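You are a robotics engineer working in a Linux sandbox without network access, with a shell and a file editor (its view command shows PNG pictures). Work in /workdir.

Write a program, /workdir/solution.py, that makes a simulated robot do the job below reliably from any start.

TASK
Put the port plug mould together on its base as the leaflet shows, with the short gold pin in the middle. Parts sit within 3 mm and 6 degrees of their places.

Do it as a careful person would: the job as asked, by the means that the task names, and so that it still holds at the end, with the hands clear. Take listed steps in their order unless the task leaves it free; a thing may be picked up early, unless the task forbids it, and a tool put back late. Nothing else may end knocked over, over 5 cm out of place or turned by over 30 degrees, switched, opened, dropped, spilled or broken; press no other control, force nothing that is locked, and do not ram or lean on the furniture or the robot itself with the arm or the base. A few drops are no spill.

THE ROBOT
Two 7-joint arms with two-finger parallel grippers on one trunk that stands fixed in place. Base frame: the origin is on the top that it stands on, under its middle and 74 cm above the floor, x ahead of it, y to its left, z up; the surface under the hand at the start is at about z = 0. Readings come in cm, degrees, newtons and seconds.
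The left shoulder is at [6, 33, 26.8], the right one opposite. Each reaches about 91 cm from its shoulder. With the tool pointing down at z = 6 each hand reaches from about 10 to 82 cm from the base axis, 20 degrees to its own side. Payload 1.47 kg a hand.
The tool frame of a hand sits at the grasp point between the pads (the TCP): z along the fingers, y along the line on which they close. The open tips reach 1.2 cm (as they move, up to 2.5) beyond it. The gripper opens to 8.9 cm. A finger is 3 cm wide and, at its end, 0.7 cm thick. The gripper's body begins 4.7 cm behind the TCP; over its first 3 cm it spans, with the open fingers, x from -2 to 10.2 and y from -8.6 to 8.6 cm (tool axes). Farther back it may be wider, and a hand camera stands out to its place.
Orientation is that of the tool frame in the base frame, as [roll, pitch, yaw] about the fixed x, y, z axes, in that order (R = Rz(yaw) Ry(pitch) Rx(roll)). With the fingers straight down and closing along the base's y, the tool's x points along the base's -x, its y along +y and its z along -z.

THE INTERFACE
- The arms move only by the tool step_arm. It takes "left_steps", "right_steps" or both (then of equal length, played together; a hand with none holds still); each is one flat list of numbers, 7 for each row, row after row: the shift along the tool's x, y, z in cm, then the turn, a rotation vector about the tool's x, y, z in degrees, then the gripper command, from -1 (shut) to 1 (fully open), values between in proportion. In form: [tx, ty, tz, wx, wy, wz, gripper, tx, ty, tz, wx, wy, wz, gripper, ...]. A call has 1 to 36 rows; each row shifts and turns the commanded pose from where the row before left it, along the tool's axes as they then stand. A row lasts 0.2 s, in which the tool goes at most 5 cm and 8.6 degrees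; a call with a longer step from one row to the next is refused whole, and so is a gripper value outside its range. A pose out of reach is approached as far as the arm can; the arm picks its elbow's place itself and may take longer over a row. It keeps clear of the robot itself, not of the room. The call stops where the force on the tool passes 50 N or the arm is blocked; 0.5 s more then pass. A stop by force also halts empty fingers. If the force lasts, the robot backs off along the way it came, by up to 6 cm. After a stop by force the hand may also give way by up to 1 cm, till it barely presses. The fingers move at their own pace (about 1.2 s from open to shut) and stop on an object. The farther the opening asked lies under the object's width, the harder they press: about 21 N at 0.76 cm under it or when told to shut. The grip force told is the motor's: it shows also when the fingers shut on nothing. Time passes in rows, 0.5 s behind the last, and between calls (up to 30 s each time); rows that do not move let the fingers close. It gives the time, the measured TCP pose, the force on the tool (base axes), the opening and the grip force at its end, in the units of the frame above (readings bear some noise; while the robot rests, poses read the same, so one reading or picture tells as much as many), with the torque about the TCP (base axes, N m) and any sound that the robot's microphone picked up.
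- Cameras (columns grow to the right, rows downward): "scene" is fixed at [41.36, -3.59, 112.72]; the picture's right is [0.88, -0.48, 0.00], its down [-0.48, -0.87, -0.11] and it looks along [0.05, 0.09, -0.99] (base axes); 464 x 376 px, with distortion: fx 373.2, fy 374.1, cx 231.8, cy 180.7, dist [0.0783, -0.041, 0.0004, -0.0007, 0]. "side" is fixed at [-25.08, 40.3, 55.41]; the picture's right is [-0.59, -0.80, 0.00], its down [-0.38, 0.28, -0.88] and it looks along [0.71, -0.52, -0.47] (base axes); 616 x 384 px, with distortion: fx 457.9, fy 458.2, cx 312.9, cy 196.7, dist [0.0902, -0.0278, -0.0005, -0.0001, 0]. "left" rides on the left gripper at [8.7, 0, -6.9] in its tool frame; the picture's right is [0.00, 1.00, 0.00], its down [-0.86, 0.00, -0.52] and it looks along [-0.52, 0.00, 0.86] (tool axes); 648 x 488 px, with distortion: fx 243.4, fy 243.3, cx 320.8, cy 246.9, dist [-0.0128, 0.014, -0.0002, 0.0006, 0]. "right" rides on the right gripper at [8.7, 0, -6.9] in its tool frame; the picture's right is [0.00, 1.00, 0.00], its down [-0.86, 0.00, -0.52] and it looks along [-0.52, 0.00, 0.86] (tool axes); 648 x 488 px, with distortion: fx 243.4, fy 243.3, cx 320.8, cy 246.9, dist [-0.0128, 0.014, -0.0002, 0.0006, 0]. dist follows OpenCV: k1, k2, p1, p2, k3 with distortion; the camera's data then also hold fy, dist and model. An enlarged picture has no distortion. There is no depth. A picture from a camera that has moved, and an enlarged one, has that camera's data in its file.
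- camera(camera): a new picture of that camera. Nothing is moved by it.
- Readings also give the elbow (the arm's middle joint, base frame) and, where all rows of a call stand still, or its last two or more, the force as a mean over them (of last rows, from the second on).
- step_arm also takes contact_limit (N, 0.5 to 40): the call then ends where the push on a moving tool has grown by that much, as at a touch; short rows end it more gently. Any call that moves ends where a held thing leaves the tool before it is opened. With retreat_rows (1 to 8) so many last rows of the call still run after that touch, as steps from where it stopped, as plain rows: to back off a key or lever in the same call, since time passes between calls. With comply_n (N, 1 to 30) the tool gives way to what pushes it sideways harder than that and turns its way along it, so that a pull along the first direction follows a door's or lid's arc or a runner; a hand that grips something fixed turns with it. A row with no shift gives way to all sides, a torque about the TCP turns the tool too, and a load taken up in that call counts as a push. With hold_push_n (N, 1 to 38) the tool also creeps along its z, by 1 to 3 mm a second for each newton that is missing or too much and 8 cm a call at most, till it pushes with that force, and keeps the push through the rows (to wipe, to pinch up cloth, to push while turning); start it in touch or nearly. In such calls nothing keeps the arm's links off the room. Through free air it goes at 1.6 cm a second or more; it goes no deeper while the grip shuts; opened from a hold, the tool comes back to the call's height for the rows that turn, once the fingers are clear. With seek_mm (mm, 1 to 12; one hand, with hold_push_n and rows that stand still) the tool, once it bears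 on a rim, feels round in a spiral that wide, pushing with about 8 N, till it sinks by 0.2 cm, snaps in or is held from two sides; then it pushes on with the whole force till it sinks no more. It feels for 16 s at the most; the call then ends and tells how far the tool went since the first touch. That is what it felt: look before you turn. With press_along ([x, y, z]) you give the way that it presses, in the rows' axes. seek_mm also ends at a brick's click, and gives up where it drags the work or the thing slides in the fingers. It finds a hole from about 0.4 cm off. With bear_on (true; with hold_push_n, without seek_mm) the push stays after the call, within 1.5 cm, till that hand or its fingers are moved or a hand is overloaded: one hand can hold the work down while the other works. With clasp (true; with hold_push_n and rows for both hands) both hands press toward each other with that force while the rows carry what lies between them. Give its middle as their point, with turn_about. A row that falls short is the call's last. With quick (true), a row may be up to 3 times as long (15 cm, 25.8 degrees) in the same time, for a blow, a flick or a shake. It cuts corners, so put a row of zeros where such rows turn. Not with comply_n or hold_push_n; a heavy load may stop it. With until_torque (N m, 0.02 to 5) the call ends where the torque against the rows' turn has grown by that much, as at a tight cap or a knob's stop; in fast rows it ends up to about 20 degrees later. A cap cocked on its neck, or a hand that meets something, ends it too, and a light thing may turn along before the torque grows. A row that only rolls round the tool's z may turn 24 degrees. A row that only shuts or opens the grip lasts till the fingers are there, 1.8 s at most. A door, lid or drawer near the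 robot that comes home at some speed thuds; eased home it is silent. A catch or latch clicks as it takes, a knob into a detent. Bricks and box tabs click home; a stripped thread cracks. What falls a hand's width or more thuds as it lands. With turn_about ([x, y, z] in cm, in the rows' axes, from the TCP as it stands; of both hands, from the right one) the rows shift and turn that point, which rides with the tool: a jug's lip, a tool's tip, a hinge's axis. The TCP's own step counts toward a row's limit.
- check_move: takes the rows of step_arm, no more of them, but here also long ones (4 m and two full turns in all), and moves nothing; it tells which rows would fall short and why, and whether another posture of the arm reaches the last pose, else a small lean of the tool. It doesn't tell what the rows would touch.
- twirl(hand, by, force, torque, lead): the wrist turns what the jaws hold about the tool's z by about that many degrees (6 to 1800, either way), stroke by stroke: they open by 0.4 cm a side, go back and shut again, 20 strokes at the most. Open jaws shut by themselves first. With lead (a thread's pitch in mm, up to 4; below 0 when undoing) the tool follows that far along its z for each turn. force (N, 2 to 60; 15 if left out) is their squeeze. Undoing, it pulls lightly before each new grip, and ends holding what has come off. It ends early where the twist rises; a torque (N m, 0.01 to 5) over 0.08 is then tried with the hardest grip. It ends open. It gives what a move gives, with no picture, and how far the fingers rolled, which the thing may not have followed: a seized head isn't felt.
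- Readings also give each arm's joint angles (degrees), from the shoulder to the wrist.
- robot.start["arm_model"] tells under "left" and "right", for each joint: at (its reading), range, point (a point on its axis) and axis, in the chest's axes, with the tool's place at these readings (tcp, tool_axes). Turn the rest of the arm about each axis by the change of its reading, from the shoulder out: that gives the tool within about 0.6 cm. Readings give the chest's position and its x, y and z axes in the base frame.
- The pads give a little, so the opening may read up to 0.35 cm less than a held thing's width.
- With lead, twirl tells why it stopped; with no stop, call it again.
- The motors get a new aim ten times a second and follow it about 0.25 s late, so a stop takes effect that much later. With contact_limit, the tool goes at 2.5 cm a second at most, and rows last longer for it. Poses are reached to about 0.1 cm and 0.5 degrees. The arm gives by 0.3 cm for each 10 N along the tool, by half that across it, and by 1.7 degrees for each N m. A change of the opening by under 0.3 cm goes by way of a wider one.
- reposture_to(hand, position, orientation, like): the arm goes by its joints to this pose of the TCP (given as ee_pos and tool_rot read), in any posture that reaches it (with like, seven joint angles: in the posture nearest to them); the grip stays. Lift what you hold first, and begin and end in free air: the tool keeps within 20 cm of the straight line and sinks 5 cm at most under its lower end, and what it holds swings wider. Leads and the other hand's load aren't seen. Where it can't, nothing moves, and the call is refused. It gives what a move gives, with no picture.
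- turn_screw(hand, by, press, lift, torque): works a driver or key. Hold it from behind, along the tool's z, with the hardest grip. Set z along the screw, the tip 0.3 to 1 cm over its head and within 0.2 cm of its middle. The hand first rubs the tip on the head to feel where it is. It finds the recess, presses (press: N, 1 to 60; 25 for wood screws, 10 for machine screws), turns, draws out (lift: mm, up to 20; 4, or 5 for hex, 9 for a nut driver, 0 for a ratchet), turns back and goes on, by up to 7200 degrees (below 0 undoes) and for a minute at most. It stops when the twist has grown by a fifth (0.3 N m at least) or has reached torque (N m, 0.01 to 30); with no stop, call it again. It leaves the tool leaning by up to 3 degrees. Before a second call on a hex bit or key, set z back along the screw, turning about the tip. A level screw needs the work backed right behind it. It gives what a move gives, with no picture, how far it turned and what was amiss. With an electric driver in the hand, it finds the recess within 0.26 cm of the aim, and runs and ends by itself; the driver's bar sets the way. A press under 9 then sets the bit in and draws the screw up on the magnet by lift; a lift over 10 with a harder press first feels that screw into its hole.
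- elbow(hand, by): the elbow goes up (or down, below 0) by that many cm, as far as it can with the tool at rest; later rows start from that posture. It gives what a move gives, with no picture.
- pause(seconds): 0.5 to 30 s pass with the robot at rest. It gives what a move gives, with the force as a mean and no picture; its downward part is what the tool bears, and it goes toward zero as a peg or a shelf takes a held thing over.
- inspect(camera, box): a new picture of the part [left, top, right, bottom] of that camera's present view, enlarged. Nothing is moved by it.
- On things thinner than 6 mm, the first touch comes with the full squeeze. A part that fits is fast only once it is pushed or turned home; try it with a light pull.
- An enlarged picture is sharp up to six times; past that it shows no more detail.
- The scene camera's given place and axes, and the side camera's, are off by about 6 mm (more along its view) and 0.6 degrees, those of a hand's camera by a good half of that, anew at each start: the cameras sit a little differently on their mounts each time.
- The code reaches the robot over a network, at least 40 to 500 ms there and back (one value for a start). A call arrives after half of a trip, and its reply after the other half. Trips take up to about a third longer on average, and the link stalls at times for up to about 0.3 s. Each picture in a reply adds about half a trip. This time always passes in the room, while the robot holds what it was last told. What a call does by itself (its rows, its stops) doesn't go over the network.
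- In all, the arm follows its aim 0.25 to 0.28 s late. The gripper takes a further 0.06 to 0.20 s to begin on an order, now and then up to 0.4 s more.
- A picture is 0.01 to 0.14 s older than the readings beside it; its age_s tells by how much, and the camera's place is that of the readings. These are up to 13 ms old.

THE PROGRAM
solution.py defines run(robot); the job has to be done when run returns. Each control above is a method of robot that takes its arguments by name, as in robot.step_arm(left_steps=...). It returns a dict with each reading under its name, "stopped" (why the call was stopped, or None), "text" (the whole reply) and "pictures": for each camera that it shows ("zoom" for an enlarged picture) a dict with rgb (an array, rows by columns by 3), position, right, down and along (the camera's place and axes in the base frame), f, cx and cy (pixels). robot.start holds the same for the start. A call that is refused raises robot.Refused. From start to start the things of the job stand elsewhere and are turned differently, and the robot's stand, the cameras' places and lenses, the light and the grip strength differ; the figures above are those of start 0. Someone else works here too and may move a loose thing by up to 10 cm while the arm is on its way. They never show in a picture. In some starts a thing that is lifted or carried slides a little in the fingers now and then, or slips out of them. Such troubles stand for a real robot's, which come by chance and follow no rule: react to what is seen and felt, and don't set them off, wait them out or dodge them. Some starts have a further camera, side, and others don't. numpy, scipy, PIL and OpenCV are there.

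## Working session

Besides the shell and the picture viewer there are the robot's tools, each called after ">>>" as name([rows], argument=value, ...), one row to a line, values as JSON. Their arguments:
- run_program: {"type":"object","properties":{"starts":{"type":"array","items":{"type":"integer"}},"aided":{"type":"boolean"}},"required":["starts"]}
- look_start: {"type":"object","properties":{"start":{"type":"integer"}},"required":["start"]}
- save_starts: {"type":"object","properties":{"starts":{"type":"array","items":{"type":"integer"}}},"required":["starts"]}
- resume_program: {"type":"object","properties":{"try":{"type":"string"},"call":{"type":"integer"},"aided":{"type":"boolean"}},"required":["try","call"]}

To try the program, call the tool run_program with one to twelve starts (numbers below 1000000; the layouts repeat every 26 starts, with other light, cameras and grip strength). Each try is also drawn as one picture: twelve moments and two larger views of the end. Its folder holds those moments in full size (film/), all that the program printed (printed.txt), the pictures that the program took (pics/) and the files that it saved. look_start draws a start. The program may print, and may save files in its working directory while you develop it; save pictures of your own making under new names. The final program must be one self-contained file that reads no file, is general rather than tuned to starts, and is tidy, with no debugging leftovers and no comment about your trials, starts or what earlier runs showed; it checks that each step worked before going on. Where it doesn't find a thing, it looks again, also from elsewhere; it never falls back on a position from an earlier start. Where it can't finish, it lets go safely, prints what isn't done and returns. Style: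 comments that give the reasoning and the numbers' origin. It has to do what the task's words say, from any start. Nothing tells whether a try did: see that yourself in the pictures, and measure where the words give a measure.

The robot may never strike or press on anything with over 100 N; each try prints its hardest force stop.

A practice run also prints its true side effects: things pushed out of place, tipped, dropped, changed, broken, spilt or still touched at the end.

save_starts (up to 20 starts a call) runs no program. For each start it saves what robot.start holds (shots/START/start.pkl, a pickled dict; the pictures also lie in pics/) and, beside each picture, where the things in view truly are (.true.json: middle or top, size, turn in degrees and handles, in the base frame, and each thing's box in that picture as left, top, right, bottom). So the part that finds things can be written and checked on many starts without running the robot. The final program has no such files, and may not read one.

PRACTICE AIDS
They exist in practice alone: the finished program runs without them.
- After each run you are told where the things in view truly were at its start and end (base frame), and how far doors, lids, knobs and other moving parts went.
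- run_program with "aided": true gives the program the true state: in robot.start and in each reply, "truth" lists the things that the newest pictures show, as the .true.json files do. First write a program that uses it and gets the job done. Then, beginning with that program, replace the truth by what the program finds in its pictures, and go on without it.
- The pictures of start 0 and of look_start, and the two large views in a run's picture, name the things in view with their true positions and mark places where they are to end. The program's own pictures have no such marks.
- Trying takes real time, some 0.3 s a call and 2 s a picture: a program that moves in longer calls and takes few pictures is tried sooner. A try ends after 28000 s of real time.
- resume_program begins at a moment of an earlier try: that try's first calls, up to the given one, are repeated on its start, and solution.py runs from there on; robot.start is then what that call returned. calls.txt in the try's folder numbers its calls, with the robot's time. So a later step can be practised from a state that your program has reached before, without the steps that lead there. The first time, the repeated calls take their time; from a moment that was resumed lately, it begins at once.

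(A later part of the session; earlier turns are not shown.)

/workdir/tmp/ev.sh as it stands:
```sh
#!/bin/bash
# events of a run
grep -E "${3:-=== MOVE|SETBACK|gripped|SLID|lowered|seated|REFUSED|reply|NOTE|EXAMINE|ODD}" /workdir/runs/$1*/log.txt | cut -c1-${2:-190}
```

>>> run_program(starts=[2002,2003,2005,2006,2007,2008,2010,2011,2013,2014,2020,2022])

```text
start 2002: the program ran to its end; ended at 1004 s after 714 calls; force stops 0; side effects: none; picture: runs/026_start2002/film.png
truly, at the start (base frame, cm): ejector plate middle [85.1, -6.8, 0.6], turned 89.0 degrees; retainer plate middle [62.7, 23.4, 0.5], turned 152.0 degrees; core plate middle [67.3, -15.5, 0.9], turned 177.0 degrees; cavity plate middle [71.9, 5.9, 1.1], turned -174.0 degrees; cover plate middle [69.2, -3.9, 0.6], turned 166.0 degrees; sprue puller middle [27.3, -12.4, 5.4], turned 175.0 degrees; spacer block middle [25.4, -28.8, 2.3], turned -53.0 degrees; ejector pin middle [31.8, -12.8, 6.0], turned 175.0 degrees; return spring middle [41.2, -11.8, 1.2], turned -92.0 degrees; spacer block middle [51.0, -12.2, 2.3], turned -47.0 degrees; ejector pin middle [22.8, -11.9, 6.0], turned 175.0 degrees; return spring middle [32.4, 3.0, 1.2], turned 7.0 degrees; core insert middle [26.8, 5.9, 1.0], turned -73.0 degrees; sprue bush middle [31.4, 8.1, 2.3], turned -138.0 degrees; locating ring middle [41.2, 15.7, 0.6], turned -108.0 degrees; pin holder middle [25.1, -12.1, 2.0], turned 175.0 degrees
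truly, at the end (base frame, cm): ejector plate middle [49.5, 0.6, 2.2], turned 0.0 degrees; retainer plate middle [49.5, 0.5, 3.3], turned -180.0 degrees; core plate middle [49.5, 0.5, 7.1], turned -180.0 degrees; cavity plate middle [49.5, 0.5, 9.1], turned -180.0 degrees; cover plate middle [49.5, 0.5, 10.8], turned -180.0 degrees; sprue puller middle [49.5, 0.5, 5.2], turned -135.0 degrees; spacer block middle [43.4, 0.5, 3.9], turned -180.0 degrees; ejector pin middle [51.5, 0.5, 5.8], turned -165.0 degrees; return spring middle [53.2, 0.5, 5.0], turned -76.0 degrees; spacer block middle [55.8, 0.6, 3.9], turned 0.0 degrees; ejector pin middle [47.5, 0.5, 5.8], turned -150.0 degrees; return spring middle [45.8, 0.5, 5.0], turned 51.0 degrees; core insert middle [51.5, 0.5, 8.2], turned -103.0 degrees; sprue bush middle [49.5, 0.5, 10.3], turned -138.0 degrees; locating ring middle [49.5, 0.5, 12.0], turned -123.0 degrees
setback retainer plate the retainer plate is not where it was
The mould is put together.

start 2003: the program ran to its end; ended at 1118 s after 854 calls; force stops 0; side effects: none; picture: runs/026_start2003/film.png
truly, at the start (base frame, cm): ejector plate middle [3.1, -15.6, 0.6], turned -77.0 degrees; retainer plate middle [4.0, 13.5, 0.5], turned -16.0 degrees; core plate middle [25.0, 16.1, 0.9], turned 2.0 degrees; cavity plate middle [17.8, -12.1, 1.1], turned 132.0 degrees; cover plate middle [16.9, 3.3, 0.6], turned -11.0 degrees; sprue puller middle [66.8, 13.0, 5.4], turned -3.0 degrees; spacer block middle [64.3, 27.8, 2.3], turned -154.0 degrees; ejector pin middle [62.3, 13.2, 6.0], turned -3.0 degrees; return spring middle [71.8, -0.4, 1.2], turned 176.0 degrees; core insert middle [40.1, 10.3, 1.0], turned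 38.0 degrees; spacer block middle [74.2, -12.5, 2.3], turned -179.0 degrees; ejector pin middle [71.3, 12.8, 6.0], turned -3.0 degrees; return spring middle [52.7, -6.1, 1.2], turned -15.0 degrees; core insert middle [39.3, -14.9, 1.0], turned 143.0 degrees; sprue bush middle [47.0, 16.5, 2.3], turned -84.0 degrees; locating ring middle [58.8, -12.7, 0.6], turned -28.0 degrees
truly, at the end (base frame, cm): ejector plate middle [40.5, -0.5, 2.2], turned -180.0 degrees; retainer plate middle [40.5, -0.5, 3.3], turned 0.0 degrees; core plate middle [40.4, -0.5, 7.1], turned 0.0 degrees; cavity plate middle [40.6, -0.6, 9.1], turned 180.0 degrees; cover plate middle [40.6, -0.6, 10.8], turned 0.0 degrees; sprue puller middle [40.5, -0.5, 5.2], turned 11.0 degrees; spacer block middle [46.8, -0.6, 3.9], turned 180.0 degrees; ejector pin middle [38.5, -0.5, 5.8], turned -30.0 degrees; return spring middle [44.2, -0.5, 5.0], turned 146.0 degrees; core insert middle [42.5, -0.5, 8.2], turned 39.0 degrees; spacer block middle [34.4, -0.6, 3.9], turned 180.0 degrees; ejector pin middle [42.5, -0.5, 5.8], turned -30.0 degrees; return spring middle [36.8, -0.5, 5.0], turned 0.0 degrees; core insert middle [38.5, -0.5, 8.2], turned 159.0 degrees; sprue bush middle [40.5, -0.6, 10.3], turned -99.0 degrees; locating ring middle [40.5, -0.7, 12.0], turned -38.0 degrees
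setback retainer plate stopped in row 9 (right hand): the held thing left the tool; the commanded pose is now the measured 
setback retainer plate stopped in row 9 (right hand): the held thing left the tool; the commanded pose is now the measured 
setback locating ring the locating ring is not in the fingers
The mould is put together.

start 2005: the program ran to its end; ended at 1042 s after 786 calls; force stops 0; side effects: none; picture: runs/026_start2005/film.png
truly, at the start (base frame, cm): ejector plate middle [62.8, 15.2, 0.6], turned 21.0 degrees; retainer plate middle [63.5, -15.7, 0.5], turned -169.0 degrees; core plate middle [81.6, -17.2, 0.9], turned 175.0 degrees; cavity plate middle [88.8, 11.1, 1.1], turned 64.0 degrees; cover plate middle [70.8, 4.2, 0.6], turned 172.0 degrees; sprue puller middle [25.0, -14.8, 5.4], turned -167.0 degrees; spacer block middle [41.1, -13.2, 2.3], turned -111.0 degrees; ejector pin middle [29.4, -13.8, 6.0], turned -167.0 degrees; return spring middle [35.9, 1.1, 1.2], turned -103.0 degrees; core insert middle [38.3, 10.7, 1.0], turned 64.0 degrees; spacer block middle [20.4, 3.9, 2.3], turned 105.0 degrees; ejector pin middle [20.6, -15.8, 6.0], turned -167.0 degrees; return spring middle [4.0, 9.9, 1.2], turned -143.0 degrees; core insert middle [54.0, 12.2, 1.0], turned -64.0 degrees; sprue bush middle [38.8, -7.5, 2.3], turned -14.0 degrees; locating ring middle [16.1, -7.1, 0.6], turned 0.0 degrees
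truly, at the end (base frame, cm): ejector plate middle [49.5, 0.5, 2.2], turned 0.0 degrees; retainer plate middle [49.5, 0.5, 3.3], turned -180.0 degrees; core plate middle [49.4, 0.5, 7.1], turned -180.0 degrees; cavity plate middle [49.5, 0.5, 9.1], turned -180.0 degrees; cover plate middle [49.5, 0.5, 10.8], turned -180.0 degrees; sprue puller middle [49.5, 0.5, 5.2], turned -135.0 degrees; spacer block middle [55.8, 0.5, 3.9], turned -180.0 degrees; ejector pin middle [51.5, 0.5, 5.8], turned -134.0 degrees; return spring middle [53.3, 0.5, 5.0], turned -133.0 degrees; core insert middle [51.4, 0.5, 8.2], turned 79.0 degrees; spacer block middle [43.4, 0.6, 3.9], turned 0.0 degrees; ejector pin middle [47.5, 0.5, 5.8], turned -135.0 degrees; return spring middle [45.9, 0.5, 5.0], turned 127.0 degrees; core insert middle [47.5, 0.5, 8.2], turned -65.0 degrees; sprue bush middle [49.4, 0.5, 10.3], turned 1.0 degrees; locating ring middle [49.4, 0.4, 12.0], turned 45.0 degrees
The mould is put together.

start 2006: the program ran to its end; ended at 1355 s after 920 calls; force stops 0; side effects: none; picture: runs/026_start2006/film.png
truly, at the start (base frame, cm): ejector plate middle [0.1, 21.0, 0.6], turned -84.0 degrees; retainer plate middle [10.4, 13.4, 0.5], turned -82.0 degrees; core plate middle [24.4, 11.1, 0.9], turned -172.0 degrees; cavity plate middle [4.9, -16.0, 1.1], turned -72.0 degrees; cover plate middle [16.7, 0.1, 0.6], turned -173.0 degrees; sprue puller middle [56.3, 13.7, 5.4], turned -19.0 degrees; spacer block middle [35.6, -13.8, 2.3], turned 151.0 degrees; ejector pin middle [52.0, 15.2, 6.0], turned -19.0 degrees; return spring middle [48.1, -12.0, 1.2], turned -129.0 degrees; core insert middle [42.7, -15.3, 1.0], turned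 88.0 degrees; spacer block middle [74.2, 26.5, 2.3], turned 161.0 degrees; ejector pin middle [60.5, 12.3, 6.0], turned -19.0 degrees; return spring middle [75.9, -4.9, 1.2], turned -155.0 degrees; core insert middle [60.2, -21.1, 1.0], turned -106.0 degrees; sprue bush middle [48.1, -19.8, 2.3], turned 149.0 degrees; locating ring middle [86.5, 9.6, 0.6], turned 137.0 degrees
truly, at the end (base frame, cm): ejector plate middle [40.5, -0.5, 2.2], turned -180.0 degrees; retainer plate middle [40.5, -0.5, 3.3], turned -180.0 degrees; core plate middle [40.5, -0.5, 7.1], turned 180.0 degrees; cavity plate middle [40.5, -0.5, 9.1], turned -180.0 degrees; cover plate middle [40.5, -0.5, 10.8], turned 180.0 degrees; sprue puller middle [40.5, -0.4, 5.2], turned -15.0 degrees; spacer block middle [34.3, -0.5, 3.9], turned 180.0 degrees; ejector pin middle [38.5, -0.5, 5.8], turned -15.0 degrees; return spring middle [36.8, -0.5, 5.0], turned -112.0 degrees; core insert middle [38.5, -0.5, 8.2], turned 103.0 degrees; spacer block middle [46.7, -0.5, 3.9], turned -180.0 degrees; ejector pin middle [42.5, -0.5, 5.8], turned 0.0 degrees; return spring middle [44.1, -0.5, 5.0], turned -171.0 degrees; core insert middle [42.5, -0.5, 8.2], turned -76.0 degrees; sprue bush middle [40.5, -0.4, 10.3], turned 179.0 degrees; locating ring middle [40.5, -0.4, 12.0], turned 76.0 degrees
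setback spring the sprue bush has turned up in a new place
The mould is put together.

start 2007: the program ran to its end; ended at 958 s after 794 calls; force stops 0; side effects: none; picture: runs/026_start2007/film.png
truly, at the start (base frame, cm): ejector plate middle [69.2, 5.4, 0.6], turned 161.0 degrees; retainer plate middle [66.0, -6.0, 0.5], turned 96.0 degrees; core plate middle [68.7, -16.3, 0.9], turned -177.0 degrees; cavity plate middle [68.8, 25.2, 1.1], turned -74.0 degrees; cover plate middle [49.4, 18.9, 0.6], turned -161.0 degrees; sprue puller middle [34.2, -12.8, 5.4], turned 163.0 degrees; spacer block middle [31.1, 0.5, 2.3], turned 91.0 degrees; ejector pin middle [38.6, -14.0, 6.0], turned 163.0 degrees; return spring middle [15.2, -11.0, 1.2], turned -160.0 degrees; core insert middle [50.0, 7.6, 1.0], turned 157.0 degrees; spacer block middle [46.2, -9.5, 2.3], turned -160.0 degrees; ejector pin middle [29.9, -11.5, 6.0], turned 163.0 degrees; return spring middle [4.4, -6.7, 1.2], turned 56.0 degrees; core insert middle [45.6, -17.9, 1.0], turned -56.0 degrees; sprue bush middle [7.8, -18.8, 2.3], turned -68.0 degrees; locating ring middle [11.4, 13.9, 0.6], turned 75.0 degrees
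truly, at the end (base frame, cm): ejector plate middle [49.5, 0.5, 2.2], turned 180.0 degrees; retainer plate middle [49.5, 0.5, 3.3], turned 0.0 degrees; core plate middle [49.5, 0.6, 7.1], turned -180.0 degrees; cavity plate middle [49.5, 0.5, 9.1], turned 0.0 degrees; cover plate middle [49.5, 0.5, 10.8], turned -180.0 degrees; sprue puller middle [49.5, 0.5, 5.2], turned 180.0 degrees; spacer block middle [55.8, 0.6, 3.9], turned 0.0 degrees; ejector pin middle [51.5, 0.5, 5.8], turned -180.0 degrees; return spring middle [53.3, 0.5, 5.0], turned -85.0 degrees; core insert middle [47.6, 0.5, 8.2], turned 67.0 degrees; spacer block middle [43.4, 0.5, 3.9], turned -180.0 degrees; ejector pin middle [47.5, 0.5, 5.8], turned -165.0 degrees; return spring middle [45.9, 0.5, 5.0], turned 116.0 degrees; core insert middle [51.5, 0.6, 8.2], turned -116.0 degrees; sprue bush middle [49.5, 0.5, 10.3], turned -113.0 degrees; locating ring middle [49.5, 0.5, 12.0], turned 30.0 degrees
setback spacer block the spacer block is not where it was
The mould is put together.

start 2008: the program ran to its end; ended at 1115 s after 828 calls; force stops 0; side effects: none; picture: runs/026_start2008/film.png
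truly, at the start (base frame, cm): ejector plate middle [87.1, 6.3, 0.6], turned -142.0 degrees; retainer plate middle [85.5, -17.8, 0.5], turned 113.0 degrees; core plate middle [72.7, -0.3, 0.9], turned 119.0 degrees; cavity plate middle [53.8, -12.9, 1.1], turned 92.0 degrees; cover plate middle [51.4, 16.3, 0.6], turned -125.0 degrees; sprue puller middle [30.0, -1.8, 5.4], turned 161.0 degrees; spacer block middle [34.4, -13.9, 2.3], turned 77.0 degrees; ejector pin middle [34.3, -3.3, 6.0], turned 161.0 degrees; return spring middle [40.2, -11.7, 1.2], turned 83.0 degrees; core insert middle [9.3, -12.4, 1.0], turned -67.0 degrees; spacer block middle [12.5, 14.1, 2.3], turned 131.0 degrees; ejector pin middle [25.8, -0.3, 6.0], turned 161.0 degrees; return spring middle [15.9, 1.2, 1.2], turned -104.0 degrees; core insert middle [46.0, -7.4, 1.0], turned -67.0 degrees; sprue bush middle [14.2, -25.6, 2.3], turned 160.0 degrees; locating ring middle [34.0, 11.2, 0.6], turned 32.0 degrees
truly, at the end (base frame, cm): ejector plate middle [49.6, 0.5, 2.2], turned 0.0 degrees; retainer plate middle [49.5, 0.5, 3.3], turned -180.0 degrees; core plate middle [49.6, 0.4, 7.1], turned 180.0 degrees; cavity plate middle [49.5, 0.5, 9.1], turned -180.0 degrees; cover plate middle [49.6, 0.5, 10.8], turned -180.0 degrees; sprue puller middle [49.6, 0.5, 5.2], turned 150.0 degrees; spacer block middle [55.8, 0.5, 3.9], turned 0.0 degrees; ejector pin middle [51.6, 0.5, 5.8], turned 150.0 degrees; return spring middle [53.3, 0.5, 5.0], turned 69.0 degrees; spacer block middle [43.4, 0.5, 3.9], turned 0.0 degrees; ejector pin middle [47.5, 0.5, 5.8], turned 135.0 degrees; return spring middle [45.9, 0.5, 5.0], turned -89.0 degrees; core insert middle [51.6, 0.4, 8.2],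 turned 23.0 degrees; sprue bush middle [49.6, 0.5, 10.3], turned 145.0 degrees; locating ring middle [49.6, 0.5, 12.0], turned 17.0 degrees
The mould is put together.

start 2010: the program ran to its end; ended at 816 s after 457 calls; force stops 0; side effects: none; picture: runs/026_start2010/film.png
truly, at the start (base frame, cm): ejector plate middle [18.7, -15.3, 0.6], turned -119.0 degrees; retainer plate middle [4.5, 18.5, 0.5], turned -114.0 degrees; core plate middle [27.1, 13.1, 0.9], turned -27.0 degrees; cavity plate middle [30.4, -23.9, 1.1], turned 105.0 degrees; cover plate middle [20.9, 0.9, 0.6], turned 1.0 degrees; sprue puller middle [63.2, -0.9, 5.4], turned 33.0 degrees; spacer block middle [77.8, -13.4, 2.3], turned -146.0 degrees; ejector pin middle [59.4, -3.4, 6.0], turned 33.0 degrees; return spring middle [82.2, 7.0, 1.2], turned -177.0 degrees; core insert middle [40.1, 9.5, 1.0], turned 2.0 degrees; spacer block middle [47.0, -13.5, 2.3], turned -85.0 degrees; ejector pin middle [66.9, 1.5, 6.0], turned 33.0 degrees; return spring middle [57.3, 15.6, 1.2], turned 26.0 degrees; core insert middle [56.9, -18.4, 1.0], turned -67.0 degrees; sprue bush middle [61.4, 10.9, 2.3], turned 152.0 degrees; locating ring middle [83.4, 13.1, 0.6], turned 97.0 degrees
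truly, at the end (base frame, cm): ejector plate middle [40.5, -0.5, 2.2], turned 0.0 degrees; retainer plate middle [40.5, -0.5, 3.3], turned 180.0 degrees; core plate middle [27.1, 13.1, 0.9], turned -27.0 degrees; cavity plate middle [30.4, -23.9, 1.1], turned 105.0 degrees; cover plate middle [20.9, 0.9, 0.6], turned 1.0 degrees; sprue puller middle [40.6, -0.5, 5.2], turned 10.0 degrees; spacer block middle [77.8, -13.4, 2.3], turned -146.0 degrees; ejector pin middle [38.6, -0.5, 5.8], turned 29.0 degrees; return spring middle [73.8, 7.4, 1.2], turned -170.0 degrees; core insert middle [40.1, 9.5, 1.0], turned 2.0 degrees; spacer block middle [47.0, -13.5, 2.3], turned -85.0 degrees; ejector pin middle [42.5, -0.5, 5.8], turned 15.0 degrees; return spring middle [36.9, -0.5, 5.0], turned 30.0 degrees; core insert middle [56.9, -18.4, 1.0], turned -67.0 degrees; sprue bush middle [61.4, 10.9, 2.3], turned 152.0 degrees; locating ring middle [83.4, 13.1, 0.6], turned 97.0 degrees
setback spring the spring is not where it was
setback spring no way to take up the spring
setback spring no way to take up the spring
setback spring stopped in row 8 (left hand): the force on the tool changed by as much as was asked; the commanded p
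setback spring stopped in row 8 (left hand): the force on the tool changed by as much as was asked; the commanded p
setback spring stopped in row 8 (left hand): the force on the tool changed by as much as was asked; the commanded p
setback spring stopped in row 8 (left hand): the force on the tool changed by as much as was asked; the commanded p
setback spring stopped in row 8 (left hand): the force on the tool changed by as much as was asked; the commanded p
setback spring stopped in row 8 (left hand): the force on the tool changed by as much as was asked; the commanded p
setback spring stopped in row 8 (left hand): the force on the tool changed by as much as was asked; the commanded p
setback spring stopped in row 8 (left hand): the force on the tool changed by as much as was asked; the commanded p
Stopped: stopped in row 8 (left hand): the force on the tool changed by as much as was asked; the commanded pose now lies on the row's line, as far along as the tool got. Not fitted: spring, spacer block, spacer block, core plate, core insert, core insert, cavity plate, cover plate, sprue bush, locating ring.

start 2011: the program ran to its end; ended at 1257 s after 744 calls; force stops 0; side effects: none; picture: runs/026_start2011/film.png
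truly, at the start (base frame, cm): ejector plate middle [79.7, 0.7, 0.6], turned 121.0 degrees; retainer plate middle [69.0, -13.2, 0.5], turned 90.0 degrees; core plate middle [38.9, -12.4, 0.9], turned -166.0 degrees; cavity plate middle [47.9, 14.2, 1.1], turned 11.0 degrees; cover plate middle [60.1, 1.4, 0.6], turned 17.0 degrees; sprue puller middle [21.2, -12.1, 5.4], turned 178.0 degrees; spacer block middle [18.3, 28.3, 2.3], turned 134.0 degrees; ejector pin middle [25.7, -12.3, 6.0], turned 178.0 degrees; return spring middle [7.4, 2.6, 1.2], turned -78.0 degrees; core insert middle [4.6, 13.1, 1.0], turned -53.0 degrees; spacer block middle [12.5, -19.7, 2.3], turned -42.0 degrees; ejector pin middle [16.7, -12.0, 6.0], turned 178.0 degrees; return spring middle [3.3, -6.8, 1.2], turned 22.0 degrees; core insert middle [22.2, -4.9, 1.0], turned -111.0 degrees; sprue bush middle [18.4, 0.6, 2.3], turned 46.0 degrees; locating ring middle [3.8, -20.8, 0.6], turned -2.0 degrees
truly, at the end (base frame, cm): ejector plate middle [39.5, 0.5, 2.2], turned 0.0 degrees; retainer plate middle [39.5, 0.6, 3.3], turned 0.0 degrees; core plate middle [39.4, 0.5, 7.1], turned -180.0 degrees; cavity plate middle [39.5, 0.5, 9.1], turned 0.0 degrees; cover plate middle [39.5, 0.5, 10.8], turned 0.0 degrees; sprue puller middle [39.5, 0.5, 5.2], turned -149.0 degrees; spacer block middle [45.8, 0.5, 3.9], turned -180.0 degrees; ejector pin middle [41.5, 0.5, 5.8], turned -165.0 degrees; return spring middle [43.1, 0.5, 5.0], turned 72.0 degrees; core insert middle [37.5, 0.6, 8.2], turned -23.0 degrees; spacer block middle [33.4, 0.5, 3.9], turned -180.0 degrees; ejector pin middle [37.5, 0.5, 5.8], turned -150.0 degrees; sprue bush middle [39.6, 0.5, 10.3], turned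 16.0 degrees; locating ring middle [39.6, 0.5, 12.0], turned 28.0 degrees
The mould is put together.

start 2013: the program ran to its end; ended at 932 s after 735 calls; force stops 0; side effects: none; picture: runs/026_start2013/film.png
truly, at the start (base frame, cm): ejector plate middle [81.0, 0.9, 0.6], turned 76.0 degrees; retainer plate middle [79.0, 19.9, 0.5], turned 152.0 degrees; core plate middle [41.7, -12.2, 0.9], turned 121.0 degrees; cavity plate middle [57.6, 17.3, 1.1], turned -10.0 degrees; cover plate middle [62.2, -6.2, 0.6], turned 117.0 degrees; sprue puller middle [20.8, -13.0, 5.4], turned -175.0 degrees; spacer block middle [8.6, 17.1, 2.3], turned -1.0 degrees; ejector pin middle [25.3, -12.6, 6.0], turned -175.0 degrees; return spring middle [14.8, -4.1, 1.2], turned -142.0 degrees; core insert middle [31.2, -16.5, 1.0], turned 140.0 degrees; spacer block middle [33.6, 11.9, 2.3], turned -147.0 degrees; ejector pin middle [16.3, -13.3, 6.0], turned -175.0 degrees; return spring middle [40.8, 16.9, 1.2], turned 19.0 degrees; core insert middle [26.2, 16.1, 1.0], turned 105.0 degrees; sprue bush middle [16.1, -19.4, 2.3], turned 14.0 degrees; locating ring middle [23.0, -2.0, 0.6], turned 73.0 degrees
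truly, at the end (base frame, cm): ejector plate middle [39.5, 0.5, 2.2], turned -180.0 degrees; retainer plate middle [39.5, 0.5, 3.3], turned -180.0 degrees; core plate middle [39.5, 0.5, 7.1], turned 0.0 degrees; cavity plate middle [39.5, 0.5, 9.1], turned 0.0 degrees; cover plate middle [39.6, 0.5, 10.8], turned 180.0 degrees; spacer block middle [33.3, 0.5, 3.9], turned 180.0 degrees; ejector pin middle [41.5, 0.5, 5.8], turned -150.0 degrees; spacer block middle [45.8, 0.5, 3.9], turned 180.0 degrees; return spring middle [43.2, 0.5, 5.0], turned -10.0 degrees; core insert middle [41.5, 0.5, 8.2], turned 90.0 degrees; sprue bush middle [39.5, 0.4, 10.3], turned 29.0 degrees; locating ring middle [39.6, 0.4, 12.0], turned 104.0 degrees
setback core insert the core insert is not where it was
The mould is put together.

start 2014: the program ran to its end; ended at 1089 s after 830 calls; force stops 0; side effects: none; picture: runs/026_start2014/film.png
truly, at the start (base frame, cm): ejector plate middle [79.8, 24.4, 0.6], turned 47.0 degrees; retainer plate middle [88.0, -20.2, 0.5], turned -46.0 degrees; core plate middle [64.1, -15.6, 0.9], turned 169.0 degrees; cavity plate middle [56.5, 20.0, 1.1], turned -19.0 degrees; cover plate middle [71.3, 2.3, 0.6], turned -89.0 degrees; sprue puller middle [27.3, -8.6, 5.4], turned 172.0 degrees; spacer block middle [29.2, 13.1, 2.3], turned -111.0 degrees; ejector pin middle [31.8, -9.2, 6.0], turned 172.0 degrees; return spring middle [32.7, -34.0, 1.2], turned -149.0 degrees; core insert middle [29.1, 1.6, 1.0], turned 26.0 degrees; spacer block middle [4.9, 13.1, 2.3], turned 155.0 degrees; ejector pin middle [22.8, -8.0, 6.0], turned 172.0 degrees; return spring middle [22.9, 1.7, 1.2], turned -74.0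 degrees; core insert middle [42.7, -17.3, 1.0], turned -28.0 degrees; sprue bush middle [27.9, -18.4, 2.3], turned -55.0 degrees; locating ring middle [50.4, -14.9, 0.6], turned -29.0 degrees
truly, at the end (base frame, cm): ejector plate middle [49.5, 0.5, 2.2], turned -180.0 degrees; retainer plate middle [49.5, 0.5, 3.3], turned 0.0 degrees; core plate middle [49.5, 0.5, 7.1], turned 180.0 degrees; cavity plate middle [49.5, 0.5, 9.1], turned 0.0 degrees; cover plate middle [49.5, 0.5, 10.8], turned -180.0 degrees; sprue puller middle [49.5, 0.5, 5.2], turned -150.0 degrees; spacer block middle [55.8, 0.6, 3.9], turned -180.0 degrees; ejector pin middle [51.5, 0.5, 5.8], turned -165.0 degrees; core insert middle [51.5, 0.6, 8.2], turned 11.0 degrees; spacer block middle [43.3, 0.6, 3.9], turned 0.0 degrees; ejector pin middle [47.5, 0.5, 5.8], turned -147.0 degrees; core insert middle [47.5, 0.5, 8.2], turned 2.0 degrees; sprue bush middle [49.5, 0.5, 10.3], turned -26.0 degrees; locating ring middle [49.5, 0.5, 12.0], turned -14.0 degrees
setback retainer plate stopped in row 9 (right hand): the held thing left the tool; the commanded pose is now the measured 
The mould is put together.

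start 2020: the program ran to its end; ended at 1501 s after 838 calls; force stops 0; side effects: none; picture: runs/026_start2020/film.png
truly, at the start (base frame, cm): ejector plate middle [59.4, 43.4, 0.6], turned -104.0 degrees; retainer plate middle [73.5, 27.8, 0.5], turned -26.0 degrees; core plate middle [53.6, 16.0, 0.9], turned -144.0 degrees; cavity plate middle [38.5, 40.5, 1.1], turned 121.0 degrees; cover plate middle [50.6, 29.8, 0.6], turned -141.0 degrees; sprue puller middle [26.5, -5.7, 5.4], turned -163.0 degrees; spacer block middle [34.8, 30.5, 2.3], turned -118.0 degrees; ejector pin middle [30.8, -4.4, 6.0], turned -163.0 degrees; return spring middle [13.0, -21.7, 1.2], turned -73.0 degrees; core insert middle [45.0, 20.6, 1.0], turned -134.0 degrees; spacer block middle [2.7, -13.4, 2.3], turned 59.0 degrees; ejector pin middle [22.2, -7.0, 6.0], turned -163.0 degrees; return spring middle [30.9, 24.0, 1.2], turned 107.0 degrees; core insert middle [6.2, -4.1, 1.0], turned 155.0 degrees; sprue bush middle [26.2, 14.6, 2.3], turned 158.0 degrees; locating ring middle [31.7, -23.1, 0.6], turned 7.0 degrees
truly, at the end (base frame, cm): ejector plate middle [34.7, 14.2, 2.2], turned -135.0 degrees; retainer plate middle [34.7, 14.1, 3.3], turned 45.0 degrees; core plate middle [34.7, 14.1, 7.1], turned -135.0 degrees; cavity plate middle [34.6, 14.2, 9.1], turned 45.0 degrees; cover plate middle [34.7, 14.1, 10.8], turned -135.0 degrees; sprue puller middle [34.7, 14.2, 5.2], turned -135.0 degrees; spacer block middle [39.1, 18.5, 3.9], turned -135.0 degrees; ejector pin middle [36.1, 15.6, 5.8], turned -135.0 degrees; return spring middle [32.1, 11.6, 5.0], turned -59.0 degrees; core insert middle [36.1, 15.6, 8.2], turned -133.0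 degrees; spacer block middle [30.3, 9.8, 3.9], turned 45.0 degrees; ejector pin middle [33.3, 12.7, 5.8], turned -120.0 degrees; return spring middle [37.3, 16.8, 5.0], turned 79.0 degrees; core insert middle [33.3, 12.7, 8.2], turned -76.0 degrees; sprue bush middle [34.7, 14.2, 10.3], turned 158.0 degrees; locating ring middle [34.7, 14.1, 12.0], turned 19.0 degrees
setback core insert stopped in row 6 (left hand): the held thing left the tool; the commanded pose is now the measured o
setback locating ring the locating ring is not where it was
The mould is put together.

start 2022: the program ran to its end; ended at 956 s after 679 calls; force stops 0; side effects: none; picture: runs/026_start2022/film.png
truly, at the start (base frame, cm): ejector plate middle [61.5, 46.6, 0.6], turned 15.0 degrees; retainer plate middle [72.0, 37.1, 0.5], turned -133.0 degrees; core plate middle [69.8, 21.8, 0.9], turned 120.0 degrees; cavity plate middle [52.8, 31.7, 1.1], turned -59.0 degrees; cover plate middle [30.5, 30.8, 0.6], turned 19.0 degrees; sprue puller middle [33.8, -7.0, 5.4], turned -145.0 degrees; spacer block middle [47.4, 5.4, 2.3], turned -31.0 degrees; ejector pin middle [37.5, -4.4, 6.0], turned -145.0 degrees; return spring middle [9.8, -0.9, 1.2], turned -119.0 degrees; core insert middle [39.5, 3.2, 1.0], turned -136.0 degrees; spacer block middle [11.0, -19.5, 2.3], turned -164.0 degrees; ejector pin middle [30.1, -9.6, 6.0], turned -145.0 degrees; return spring middle [12.0, 20.1, 1.2], turned 40.0 degrees; core insert middle [21.2, -0.7, 1.0], turned 0.0 degrees; sprue bush middle [9.1, 8.1, 2.3], turned -175.0 degrees; locating ring middle [18.1, 21.9, 0.6], turned -37.0 degrees
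truly, at the end (base frame, cm): ejector plate middle [34.7, 14.1, 2.2], turned 45.0 degrees; retainer plate middle [34.7, 14.1, 3.3], turned -135.0 degrees; core plate middle [34.7, 14.1, 7.1], turned -135.0 degrees; cavity plate middle [34.6, 14.1, 9.1], turned -135.0 degrees; cover plate middle [34.6, 14.2, 10.8], turned 45.0 degrees; sprue puller middle [34.6, 14.1, 5.2], turned -120.0 degrees; spacer block middle [39.0, 18.6, 3.9], turned 45.0 degrees; ejector pin middle [36.1, 15.5, 5.8], turned -135.0 degrees; return spring middle [37.2, 16.7, 5.0], turned 118.0 degrees; core insert middle [36.1, 15.5, 8.2], turned -120.0 degrees; spacer block middle [30.3, 9.7, 3.9], turned 45.0 degrees; ejector pin middle [33.3, 12.7, 5.8], turned -120.0 degrees; return spring middle [32.0, 11.6, 5.0], turned 116.0 degrees; core insert middle [33.3, 12.7, 8.2], turned 30.0 degrees; sprue bush middle [34.6, 14.2, 10.3], turned 155.0 degrees; locating ring middle [34.7, 14.1, 12.0], turned -67.0 degrees
The mould is put together.
```

```bash
cd /workdir; tmp/ev.sh 026_start2010 230 "=== MOVE|SETBACK|NOTE|EXAMINE|ODD" | tail -32 | cut -c1-210; grep -E "^\[4[0-2][0-9] " runs/026_start2010/log.txt | grep -E " rows | swing " | cut -c1-200 | head -12
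```

```text
[240 t353 c85] === MOVE retainer plate left (4.53,18.54,0.06 yaw65.8 lean0.0) rest 0 tool (4.53,18.94,4.30 yaw-90.0 lean25.0) ('drag', array([ 8.84, -4.68,  0.  ]))
[257 t423 c86] === MOVE retainer plate right (13.18,13.76,0.04 yaw65.8 lean0.0) rest 0 tool (13.18,13.76,2.37 yaw65.8 lean0.0) seat
[294 t487 c90] === MOVE spring right (57.23,15.65,-0.00 yaw0.0 lean0.0) rest 0 tool (57.23,15.65,3.39 yaw-0.0 lean0.0) seat
[329 t544 c93] === MOVE spring left (82.00,7.18,0.00 yaw-0.0 lean0.0) rest 0 tool (80.37,7.18,3.12 yaw180.0 lean22.0) seat
[339 t565 c94] SETBACK the spring is not where it was
[341 t570 c94] NOTE SEARCH spring {'spring': array([82.29,  7.02,  1.11])}
[357 t595 c98] EXAMINE close spring (73.75,7.35,0.00 yaw13.0 lean0.0) 1.68 4 foot 0.0
[357 t595 c98] NOTE FOUND [('(73.75,7.35,0.00 yaw13.0 lean0.0)', array([73.75,  7.35,  1.11]), 0, 0, 0.0)]
[357 t595 c110] SETBACK no way to take up the spring
[358 t612 c110] NOTE SEARCH spring {'spring': array([73.75,  7.35,  1.11])}
[374 t636 c114] EXAMINE close spring (73.75,7.34,-0.00 yaw-35.9 lean0.0) 1.73 4 foot 0.0
[374 t636 c114] NOTE FOUND [('(73.75,7.34,-0.00 yaw-35.9 lean0.0)', array([73.75,  7.34,  1.11]), 0, 0, 0.0)]
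[374 t636 c125] SETBACK no way to take up the spring
[375 t653 c125] NOTE SEARCH spring {'spring': array([73.75,  7.34,  1.11])}
[391 t678 c130] EXAMINE close spring (73.77,7.34,0.13 yaw94.1 lean0.2) 1.63 4 foot 0.12425282856241782
[391 t678 c130] NOTE FOUND [('(73.77,7.34,0.13 yaw94.1 lean0.2)', array([73.77,  7.34,  1.23]), 0, 0, 0.12)]
[391 t678 c131] === MOVE spring left (73.77,7.34,0.13 yaw94.1 lean0.2) rest 0 tool (73.69,8.55,2.83 yaw-85.9 lean0.2) ('put', '(48.11,11.24,0.00 yaw-120.0 lean0.0)')
[397 t697 c132] SETBACK stopped in row 8 (left hand): the force on the tool changed by as much as was asked; the commanded pose now lies on the row's line, as far along as the tool got
[399 t701 c133] === MOVE spring left (73.75,7.36,0.13 yaw94.1 lean0.2) rest 0 tool (73.66,8.56,2.83 yaw-85.9 lean0.2) ('put', '(48.11,11.24,0.00 yaw100.0 lean0.0)')
[405 t713 c133] SETBACK stopped in row 8 (left hand): the force on the tool changed by as much as was asked; the commanded pose now lies on the row's line, as far along as the tool got
[407 t716 c134] === MOVE spring left (73.76,7.36,0.13 yaw94.1 lean0.2) rest 0 tool (73.67,8.56,2.83 yaw-85.9 lean0.2) ('put', '(48.11,11.24,0.00 yaw100.0 lean0.0)')
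[413 t728 c135] SETBACK stopped in row 8 (left hand): the force on the tool changed by as much as was asked; the commanded pose now lies on the row's line, as far along as the tool got
[415 t732 c136] === MOVE spring left (73.76,7.36,0.13 yaw94.1 lean0.2) rest 0 tool (73.67,8.56,2.83 yaw-85.9 lean0.2) ('put', '(48.11,11.24,0.00 yaw100.0 lean0.0)')
[421 t744 c136] SETBACK stopped in row 8 (left hand): the force on the tool changed by as much as was asked; the commanded pose now lies on the row's line, as far along as the tool got
[423 t748 c137] === MOVE spring left (73.75,7.37,0.13 yaw94.1 lean0.2) rest 0 tool (73.66,8.57,2.83 yaw-85.9 lean0.2) ('put', '(48.11,11.24,0.00 yaw100.0 lean0.0)')
[429 t760 c138] SETBACK stopped in row 8 (left hand): the force on the tool changed by as much as was asked; the commanded pose now lies on the row's line, as far along as the tool got
[431 t764 c139] === MOVE spring left (73.76,7.35,0.13 yaw94.1 lean0.2) rest 0 tool (73.67,8.55,2.83 yaw-85.9 lean0.2) ('put', '(48.11,11.24,0.00 yaw100.0 lean0.0)')
[437 t776 c139] SETBACK stopped in row 8 (left hand): the force on the tool changed by as much as was asked; the commanded pose now lies on the row's line, as far along as the tool got
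[439 t780 c140] === MOVE spring left (73.73,7.35,0.13 yaw94.1 lean0.2) rest 0 tool (73.65,8.56,2.83 yaw-85.9 lean0.2) ('put', '(48.11,11.24,0.00 yaw100.0 lean0.0)')
[445 t792 c141] SETBACK stopped in row 8 (left hand): the force on the tool changed by as much as was asked; the commanded pose now lies on the row's line, as far along as the tool got
[447 t796 c142] === MOVE spring left (73.74,7.36,0.13 yaw94.1 lean0.2) rest 0 tool (73.65,8.57,2.83 yaw-85.9 lean0.2) ('put', '(48.11,11.24,0.00 yaw100.0 lean0.0)')
[453 t808 c142] SETBACK stopped in row 8 (left hand): the force on the tool changed by as much as was asked; the commanded pose now lies on the row's line, as far along as the tool got
[400 t703 c133] rows l n1  (70.26,7.64,17.21 yaw-86.0 lean0.2) off [-0.07 -0.01  0.  ] [-0.04 -0.   -0.11] F [0.4, 0.6, 0.1] w 3.03 q [ 20  52   3  49  -2  79 -64] 
[401 t704 c133] swing l x1 (70.33,7.65,17.20 yaw-86.0 lean0.2) off [ 0.01 -0.   -0.01] q [ 20  52   3  48  -2  80 -64] dq [-1  0  3  0 -2  0  1] F [-0.4, -0.2, -0.7] w 3.03 
[405 t713 c133] rows l n8 {'contact_limit': 4} (73.56,8.51,6.41 yaw-85.9 lean0.3) off [-0.11 -0.05  0.73] [-0.14  0.09 -0.01] F [1.2, -0.2, 1.2] w 3.03 q [ 19  68   3  37  -2  74 -65] stopped in row 8
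[407 t716 c133] rows l n8  (70.28,7.61,17.17 yaw-86.0 lean0.2) off [-0.06 -0.04 -0.04] [-0.04 -0.   -0.11] F [-0.4, -0.6, -0.5] w 3.03 q [ 20  52   3  48  -2  79 -64] 
[408 t719 c134] rows l n1  (70.30,7.65,17.17 yaw-85.9 lean0.2) off [-0.04 -0.   -0.04] [-0.04 -0.   -0.01] F [0.7, -0.8, -0.4] w 3.03 q [ 20  52   3  48  -2  79 -64] 
[409 t720 c134] swing l x1 (70.30,7.64,17.17 yaw-86.0 lean0.2) off [-0.03 -0.01 -0.04] q [ 20  52   3  48  -2  79 -64] dq [-2  0  3  0 -3  0  1] F [0.6, -0.4, -0.4] w 3.03 
[413 t728 c135] rows l n8 {'contact_limit': 4} (73.32,8.50,6.46 yaw-86.0 lean0.3) off [-0.35 -0.06  0.78] [-0.14  0.09 -0.11] F [0.6, -0.5, -0.4] w 3.03 q [ 19  67   3  40  -3  73 -65] stopped in row 
[415 t732 c135] rows l n8  (70.28,7.66,17.16 yaw-86.0 lean0.2) off [-0.06  0.01 -0.05] [-0.04  0.1  -0.11] F [-0.4, -0.2, -0.2] w 3.03 q [ 20  52   4  48  -3  79 -63] 
[416 t734 c136] rows l n1  (70.31,7.68,17.20 yaw-85.9 lean0.2) off [-0.03  0.03 -0.01] [-0.04 -0.   -0.01] F [0.0, -0.5, 0.9] w 3.03 q [ 20  52   4  48  -3  79 -63] 
[417 t736 c136] swing l x1 (70.32,7.69,17.20 yaw-85.9 lean0.2) off [-0.01  0.04 -0.01] q [ 20  52   4  48  -3  79 -63] dq [-2  0  4  0 -3  0  1] F [1.1, 0.0, -0.4] w 3.03 
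[421 t744 c136] rows l n8 {'contact_limit': 4} (73.54,8.54,6.43 yaw-86.0 lean0.2) off [-0.12 -0.03  0.75] [-0.04  0.1  -0.11] F [-0.1, 1.3, 0.5] w 3.05 q [ 18  68   4  37  -4  74 -65] stopped in row 8
[423 t748 c136] rows l n8  (70.33,7.68,17.14 yaw-86.0 lean0.3) off [ 0.    0.02 -0.07] [-0.14 -0.01 -0.11] F [0.4, -0.4, 0.0] w 3.04 q [ 19  52   5  48  -4  79 -63] 
```

View /workdir/runs/026_start2010/film.png

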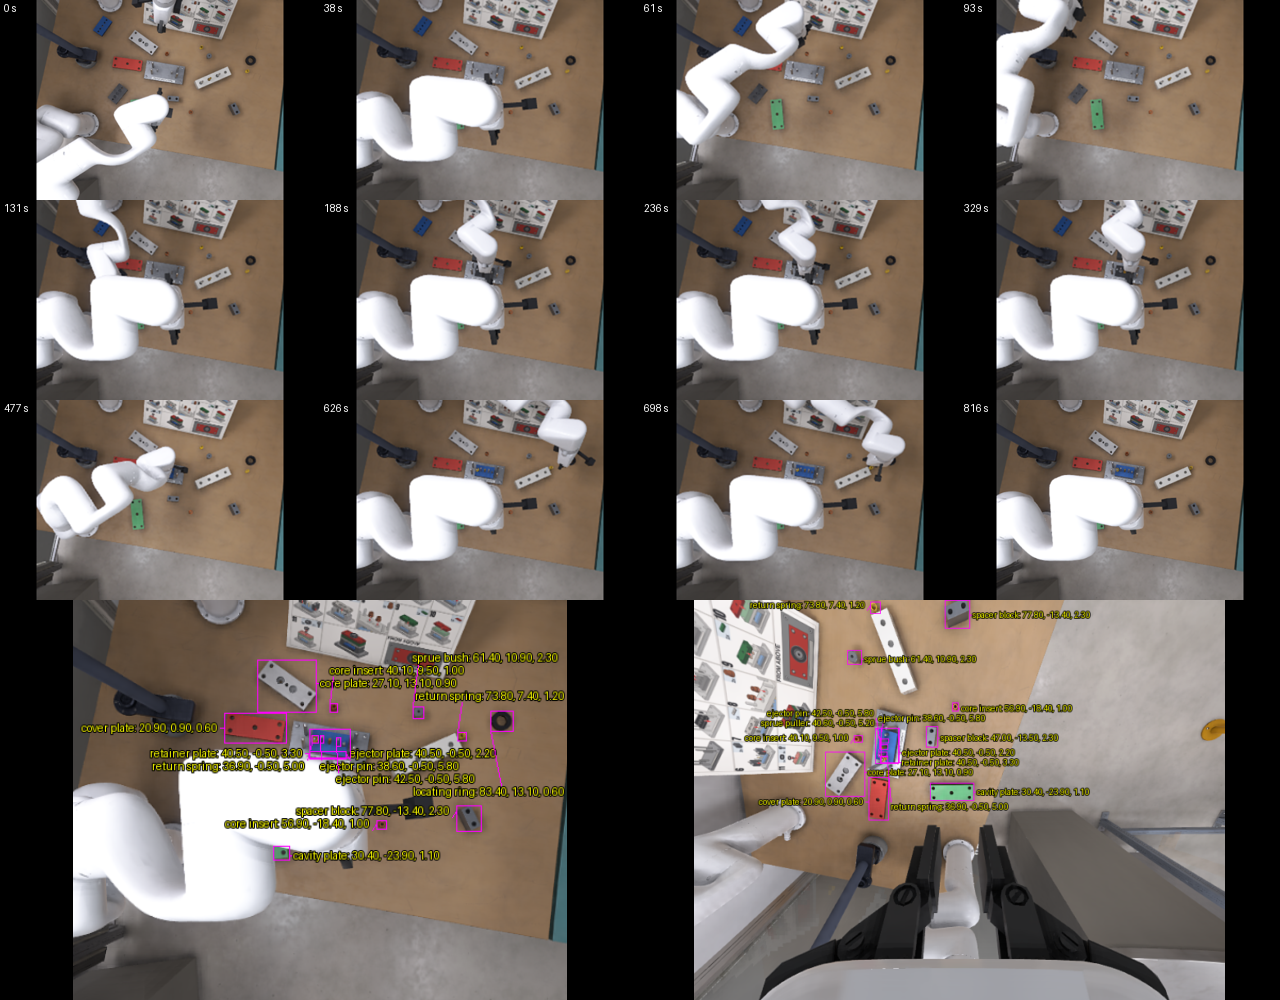

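```bash
cd /workdir && export OMP_NUM_THREADS=1; grep -H -A3 -E "SETBACK.*(not where|turned up)" runs/02[356]*/log.txt | grep -E "SETBACK" | cut -c6-120 | head -30; for r in 2002 2006 2007 2013 2020 2003; do tmp/ev.sh 026_start$r 200 "SETBACK|NOTE"; done; cat dev/fake.py; cat tmp/t55.py
```

```text
023_start1015/log.txt:[550 t873 c175] SETBACK the spring is not where it was
023_start1017/log.txt:[639 t1096 c109] SETBACK the cavity plate has turned up in a new place
023_start1019/log.txt:[594 t661 c119] SETBACK the sprue bush has turned up in a new place
023_start1020/log.txt:[720 t992 c265] SETBACK the sprue bush has turned up in a new place
023_start1022/log.txt:[355 t473 c141] SETBACK the retainer plate is not where it was
023_start1025/log.txt:[451 t590 c107] SETBACK the ejector pin is not where it was
023_start1026/log.txt:[406 t656 c90] SETBACK the retainer plate is not where it was
025_start1050/log.txt:[493 t672 c78] SETBACK the spring is not where it was
025_start1057/log.txt:[134 t173 c43] SETBACK the ejector plate is not where it was
026_start2002/log.txt:[270 t388 c55] SETBACK the retainer plate is not where it was
026_start2006/log.txt:[501 t679 c106] SETBACK the sprue bush has turned up in a new place
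026_start2007/log.txt:[424 t465 c61] SETBACK the spacer block is not where it was
026_start2010/log.txt:[339 t565 c94] SETBACK the spring is not where it was
026_start2013/log.txt:[540 t688 c67] SETBACK the core insert is not where it was
026_start2020/log.txt:[783 t1406 c122] SETBACK the locating ring is not where it was
[270 t388 c55] SETBACK the retainer plate is not where it was
[272 t393 c55] NOTE SEARCH retainer plate {'retainer plate': array([62.7 , 23.33,  0.61])}
[288 t414 c61] NOTE FOUND [('(68.67,23.52,0.00 yaw-27.9 lean0.0)', array([68.67, 23.52,  0.5 ]), 0, 0, 0.0)]
[501 t679 c106] SETBACK the sprue bush has turned up in a new place
[424 t465 c61] SETBACK the spacer block is not where it was
[426 t469 c61] NOTE SEARCH spacer block {'spacer block': array([31.11,  0.55,  2.26])}
[443 t486 c66] NOTE FOUND [('(46.24,-9.53,-0.01 yaw20.0 lean0.0)', array([46.24, -9.53,  2.29]), 0, 0, 0.0), ('(24.60,6.66,-0.00 yaw87.3 lean0.0)', array([24.6 ,  6.66,  2.3 ]), 0, 0, 0.0)]
[540 t688 c67] SETBACK the core insert is not where it was
[542 t692 c67] NOTE SEARCH core insert {'core insert': array([ 31.28, -16.53,   1.  ])}
[558 t710 c73] NOTE FOUND [('(25.89,-18.74,-0.00 yaw66.4 lean0.0)', array([ 25.89, -18.74,   1.  ]), 0, 0, 0.0)]
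[348 t586 c44] NOTE SEARCH pin rack {'pin rack': array([24.31, -6.44,  2.03])}
[352 t591 c45] NOTE FOUND [('(24.27,-6.38,0.04 yaw16.8 lean0.0)', array([24.27, -6.38,  2.04]), 0, 0, 0.0)]
[522 t928 c86] SETBACK stopped in row 6 (left hand): the held thing left the tool; the commanded pose is now the measured one
[525 t934 c86] NOTE SEARCH core insert {'core insert': array([50.79, 11.99,  8.84])}
[553 t984 c97] NOTE FOUND [('(49.19,10.43,1.11 yaw102.2 lean81.0)', array([49.4 ,  9.47,  0.96]), 1, 0, 0.0)]
[783 t1406 c122] SETBACK the locating ring is not where it was
[785 t1411 c122] NOTE SEARCH locating ring {'locating ring': array([ 31.72, -23.04,   0.59])}
[801 t1434 c127] NOTE FOUND [('(31.53,-17.49,0.00 yaw-165.7 lean0.0)', array([ 31.53, -17.49,   0.58]), 0, 0, 0.0)]
[323 t453 c93] SETBACK stopped in row 9 (right hand): the held thing left the tool; the commanded pose is now the measured one
[332 t462 c94] NOTE SEARCH retainer plate {'retainer plate': array([ 52.57, -26.58,  16.75])}
[349 t480 c100] NOTE FOUND [('(52.18,-26.59,-0.00 yaw60.4 lean0.0)', array([ 52.18, -26.59,   0.5 ]), 0, 0, 0.0)]
[363 t505 c101] SETBACK stopped in row 9 (right hand): the held thing left the tool; the commanded pose is now the measured one
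[372 t514 c102] NOTE SEARCH retainer plate {'retainer plate': array([ 52.22, -26.55,  16.28])}
[389 t532 c107] NOTE FOUND [('(52.34,-26.48,-0.08 yaw63.2 lean0.3)', array([ 52.35, -26.48,   0.42]), 0, 0, 0.0)]
[799 t1049 c136] SETBACK the locating ring is not in the fingers
[801 t1052 c136] NOTE SEARCH locating ring {'locating ring': array([ 58.72, -12.77,  16.97])}
[817 t1070 c140] NOTE FOUND [('(58.64,-11.17,-0.00 yaw-19.0 lean0.0)', array([ 58.64, -11.17,   0.57]), 0, 0, 0.0)]
exec(open('/workdir/dev/lib.py').read())
B=pickle.load(open('/workdir/tmp/bases.pkl','rb')); Lf=pickle.load(open('/workdir/tmp/leaf.pkl','rb'))
class FakeRobot:
    def __init__(s,n): s.start=pickle.load(open(f'/workdir/shots/{n}/start.pkl','rb'))
def fake(n,cls=None):
    s=(cls or Planner)(FakeRobot(n))
    s.base.pose=B[n] if (inverse(B[n])@Lf[n])[1,3]>0 else B[n]@turn('z',180)
    lp=flat(*Lf[n][:2,3],yaw_of(Lf[n])); s.room=[Thing(LEAFLET,lp@LEAFLET_STANCE),Thing(LEAFLET_FOOT,lp),Thing(MAST)]
    s.loose=true_parts(truth(n)); pins=[p for p in s.loose if p.kind in PINS]; P=np.array([p.pose[:2,3] for p in pins])
    for p in pins: p.foot=2.6
    g=[p for p in pins if p.kind is GOLD_PIN][0]; o=[p for p in pins if p is not g]
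    d=o[0].pose[:2,3]-g.pose[:2,3]; d/=length(d); V=s.rig.first.values()
    cands=[Part(RACK,flat(*(P.mean(0)+k*d),math.degrees(math.atan2(d[1],d[0])))) for k in (-2.25,-.75,.75,2.25)]
    cands=[c for c in cands if all(min(length(moved(c.pose,(x,0,0))[:2]-p) for x,_ in RACK_HOLES)<0.5 for p in P)]
    rack=max(cands,key=lambda c:sum(np.nansum(v.coloured(moved(c.pose,grid([-8,-7,7,8],[-1.5,1.5],[4])),('white','grey'))-.5) for v in V))
    s.loose.append(rack)
    for h in HANDS: put(s,h,PARKED)
    s.hand='left'
    return s
def put(s,h,q):
    T=s.rig.chains[h].tools(q[None])[0]; s.rig.now=dict(s.rig.now); s.rig.now[h+'_joint angles']=q; s.rig.now[h+'_ee_pos']=T[:3,3]; s.rig.now[h+'_tool_rot']=Rotation.from_matrix(T[:3,:3]).as_euler('xyz',degrees=True)
def tilt_of(v): return round(180-lean_of(v.hold.tool(v.pose)))
exec(open('/workdir/dev/fake.py').read())
def log(*a): pass
def scenario(seed):
    rng=np.random.default_rng(seed); n=int(rng.integers(26)); s=fake(n); k=int(rng.choice([1,2,3,5,6,7,8,10,11,14]))
    for step in STEPS[:k]:
        s.forget([p for p in s.loose if p.kind is step.kind][0]); s.placed.append(Part(step.kind,s.table@shift(step.x,0,step.foot),step.foot))
    kind=STEPS[k].kind; p=[p for p in s.loose if p.kind is kind][0]; s.forget(p)
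    for _ in range(500):
        t=rng.uniform(0.1,1.3); c=p.middle+(s.table[:3,3]-p.middle)*min(t,1); c=c*(1,1,0)+np.append(rng.normal(size=2)*4,0)
        rest=int(rng.integers(1,len(kind.rests))) if rng.random()<0.85 else 0
        fl=floors_among(s.things(),c[None],0.01)[:,2]; z=rng.choice(fl[fl<11.1] if k<13 else fl)
        q=Part(kind,flat(*c[:2],rng.uniform(0,360),z)@kind.rests[rest],z); sk=moved(q.pose,kind.shape.skin())
        if min(t.distance(sk).min() for t in s.things()+s.room)>-0.02 and length(c[:2])>9: break
    s.loose.append(q); s.hand='right'
    return s,n,k,q
def play(s,k):
    txt=''; step=STEPS[k]
    for other in [p for p in s.loose if p.kind is step.kind][:-1]: s.forget(other)
    for i in range(8):
        t1=time.process_time()
        try: m=s.choose(step)
        except Setback: return txt+f' NONE {time.process_time()-t1:.0f}s'
        part,up=m.part,m.up; h=up.hand; what='drag' if m.way is not None else 'put' if m.down else 'seat'
        txt+=f' <{what} {"" if part.kind is step.kind else part.kind.name} {h[0]} t{tilt_of(up)} w{up.hold.width:.1f}'+(f' r{Part(part.kind,m.down.pose).rest} t{tilt_of(m.down)}' if m.down else '')+f' {time.process_time()-t1:.0f}s>'
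        s.hand=h
        if what=='seat': return txt
        s.forget(part); s.loose.append(Part(part.kind,Part(part.kind,(m.down.pose if m.down else shift(*m.way)@part.pose)).resting()))
    return txt+' LOOP'
if __name__=='__main__':
  for seed in range(int(sys.argv[1]),int(sys.argv[2])):
    s,n,k,q=scenario(seed); l=moved(inverse(s.table),q.middle)
    print(seed,f'L{n} k{k} {q.kind.name} r{q.rest} ({l[0]:.1f},{l[1]:.1f}) z{q.foot:.1f}',play(s,k),flush=True)
```

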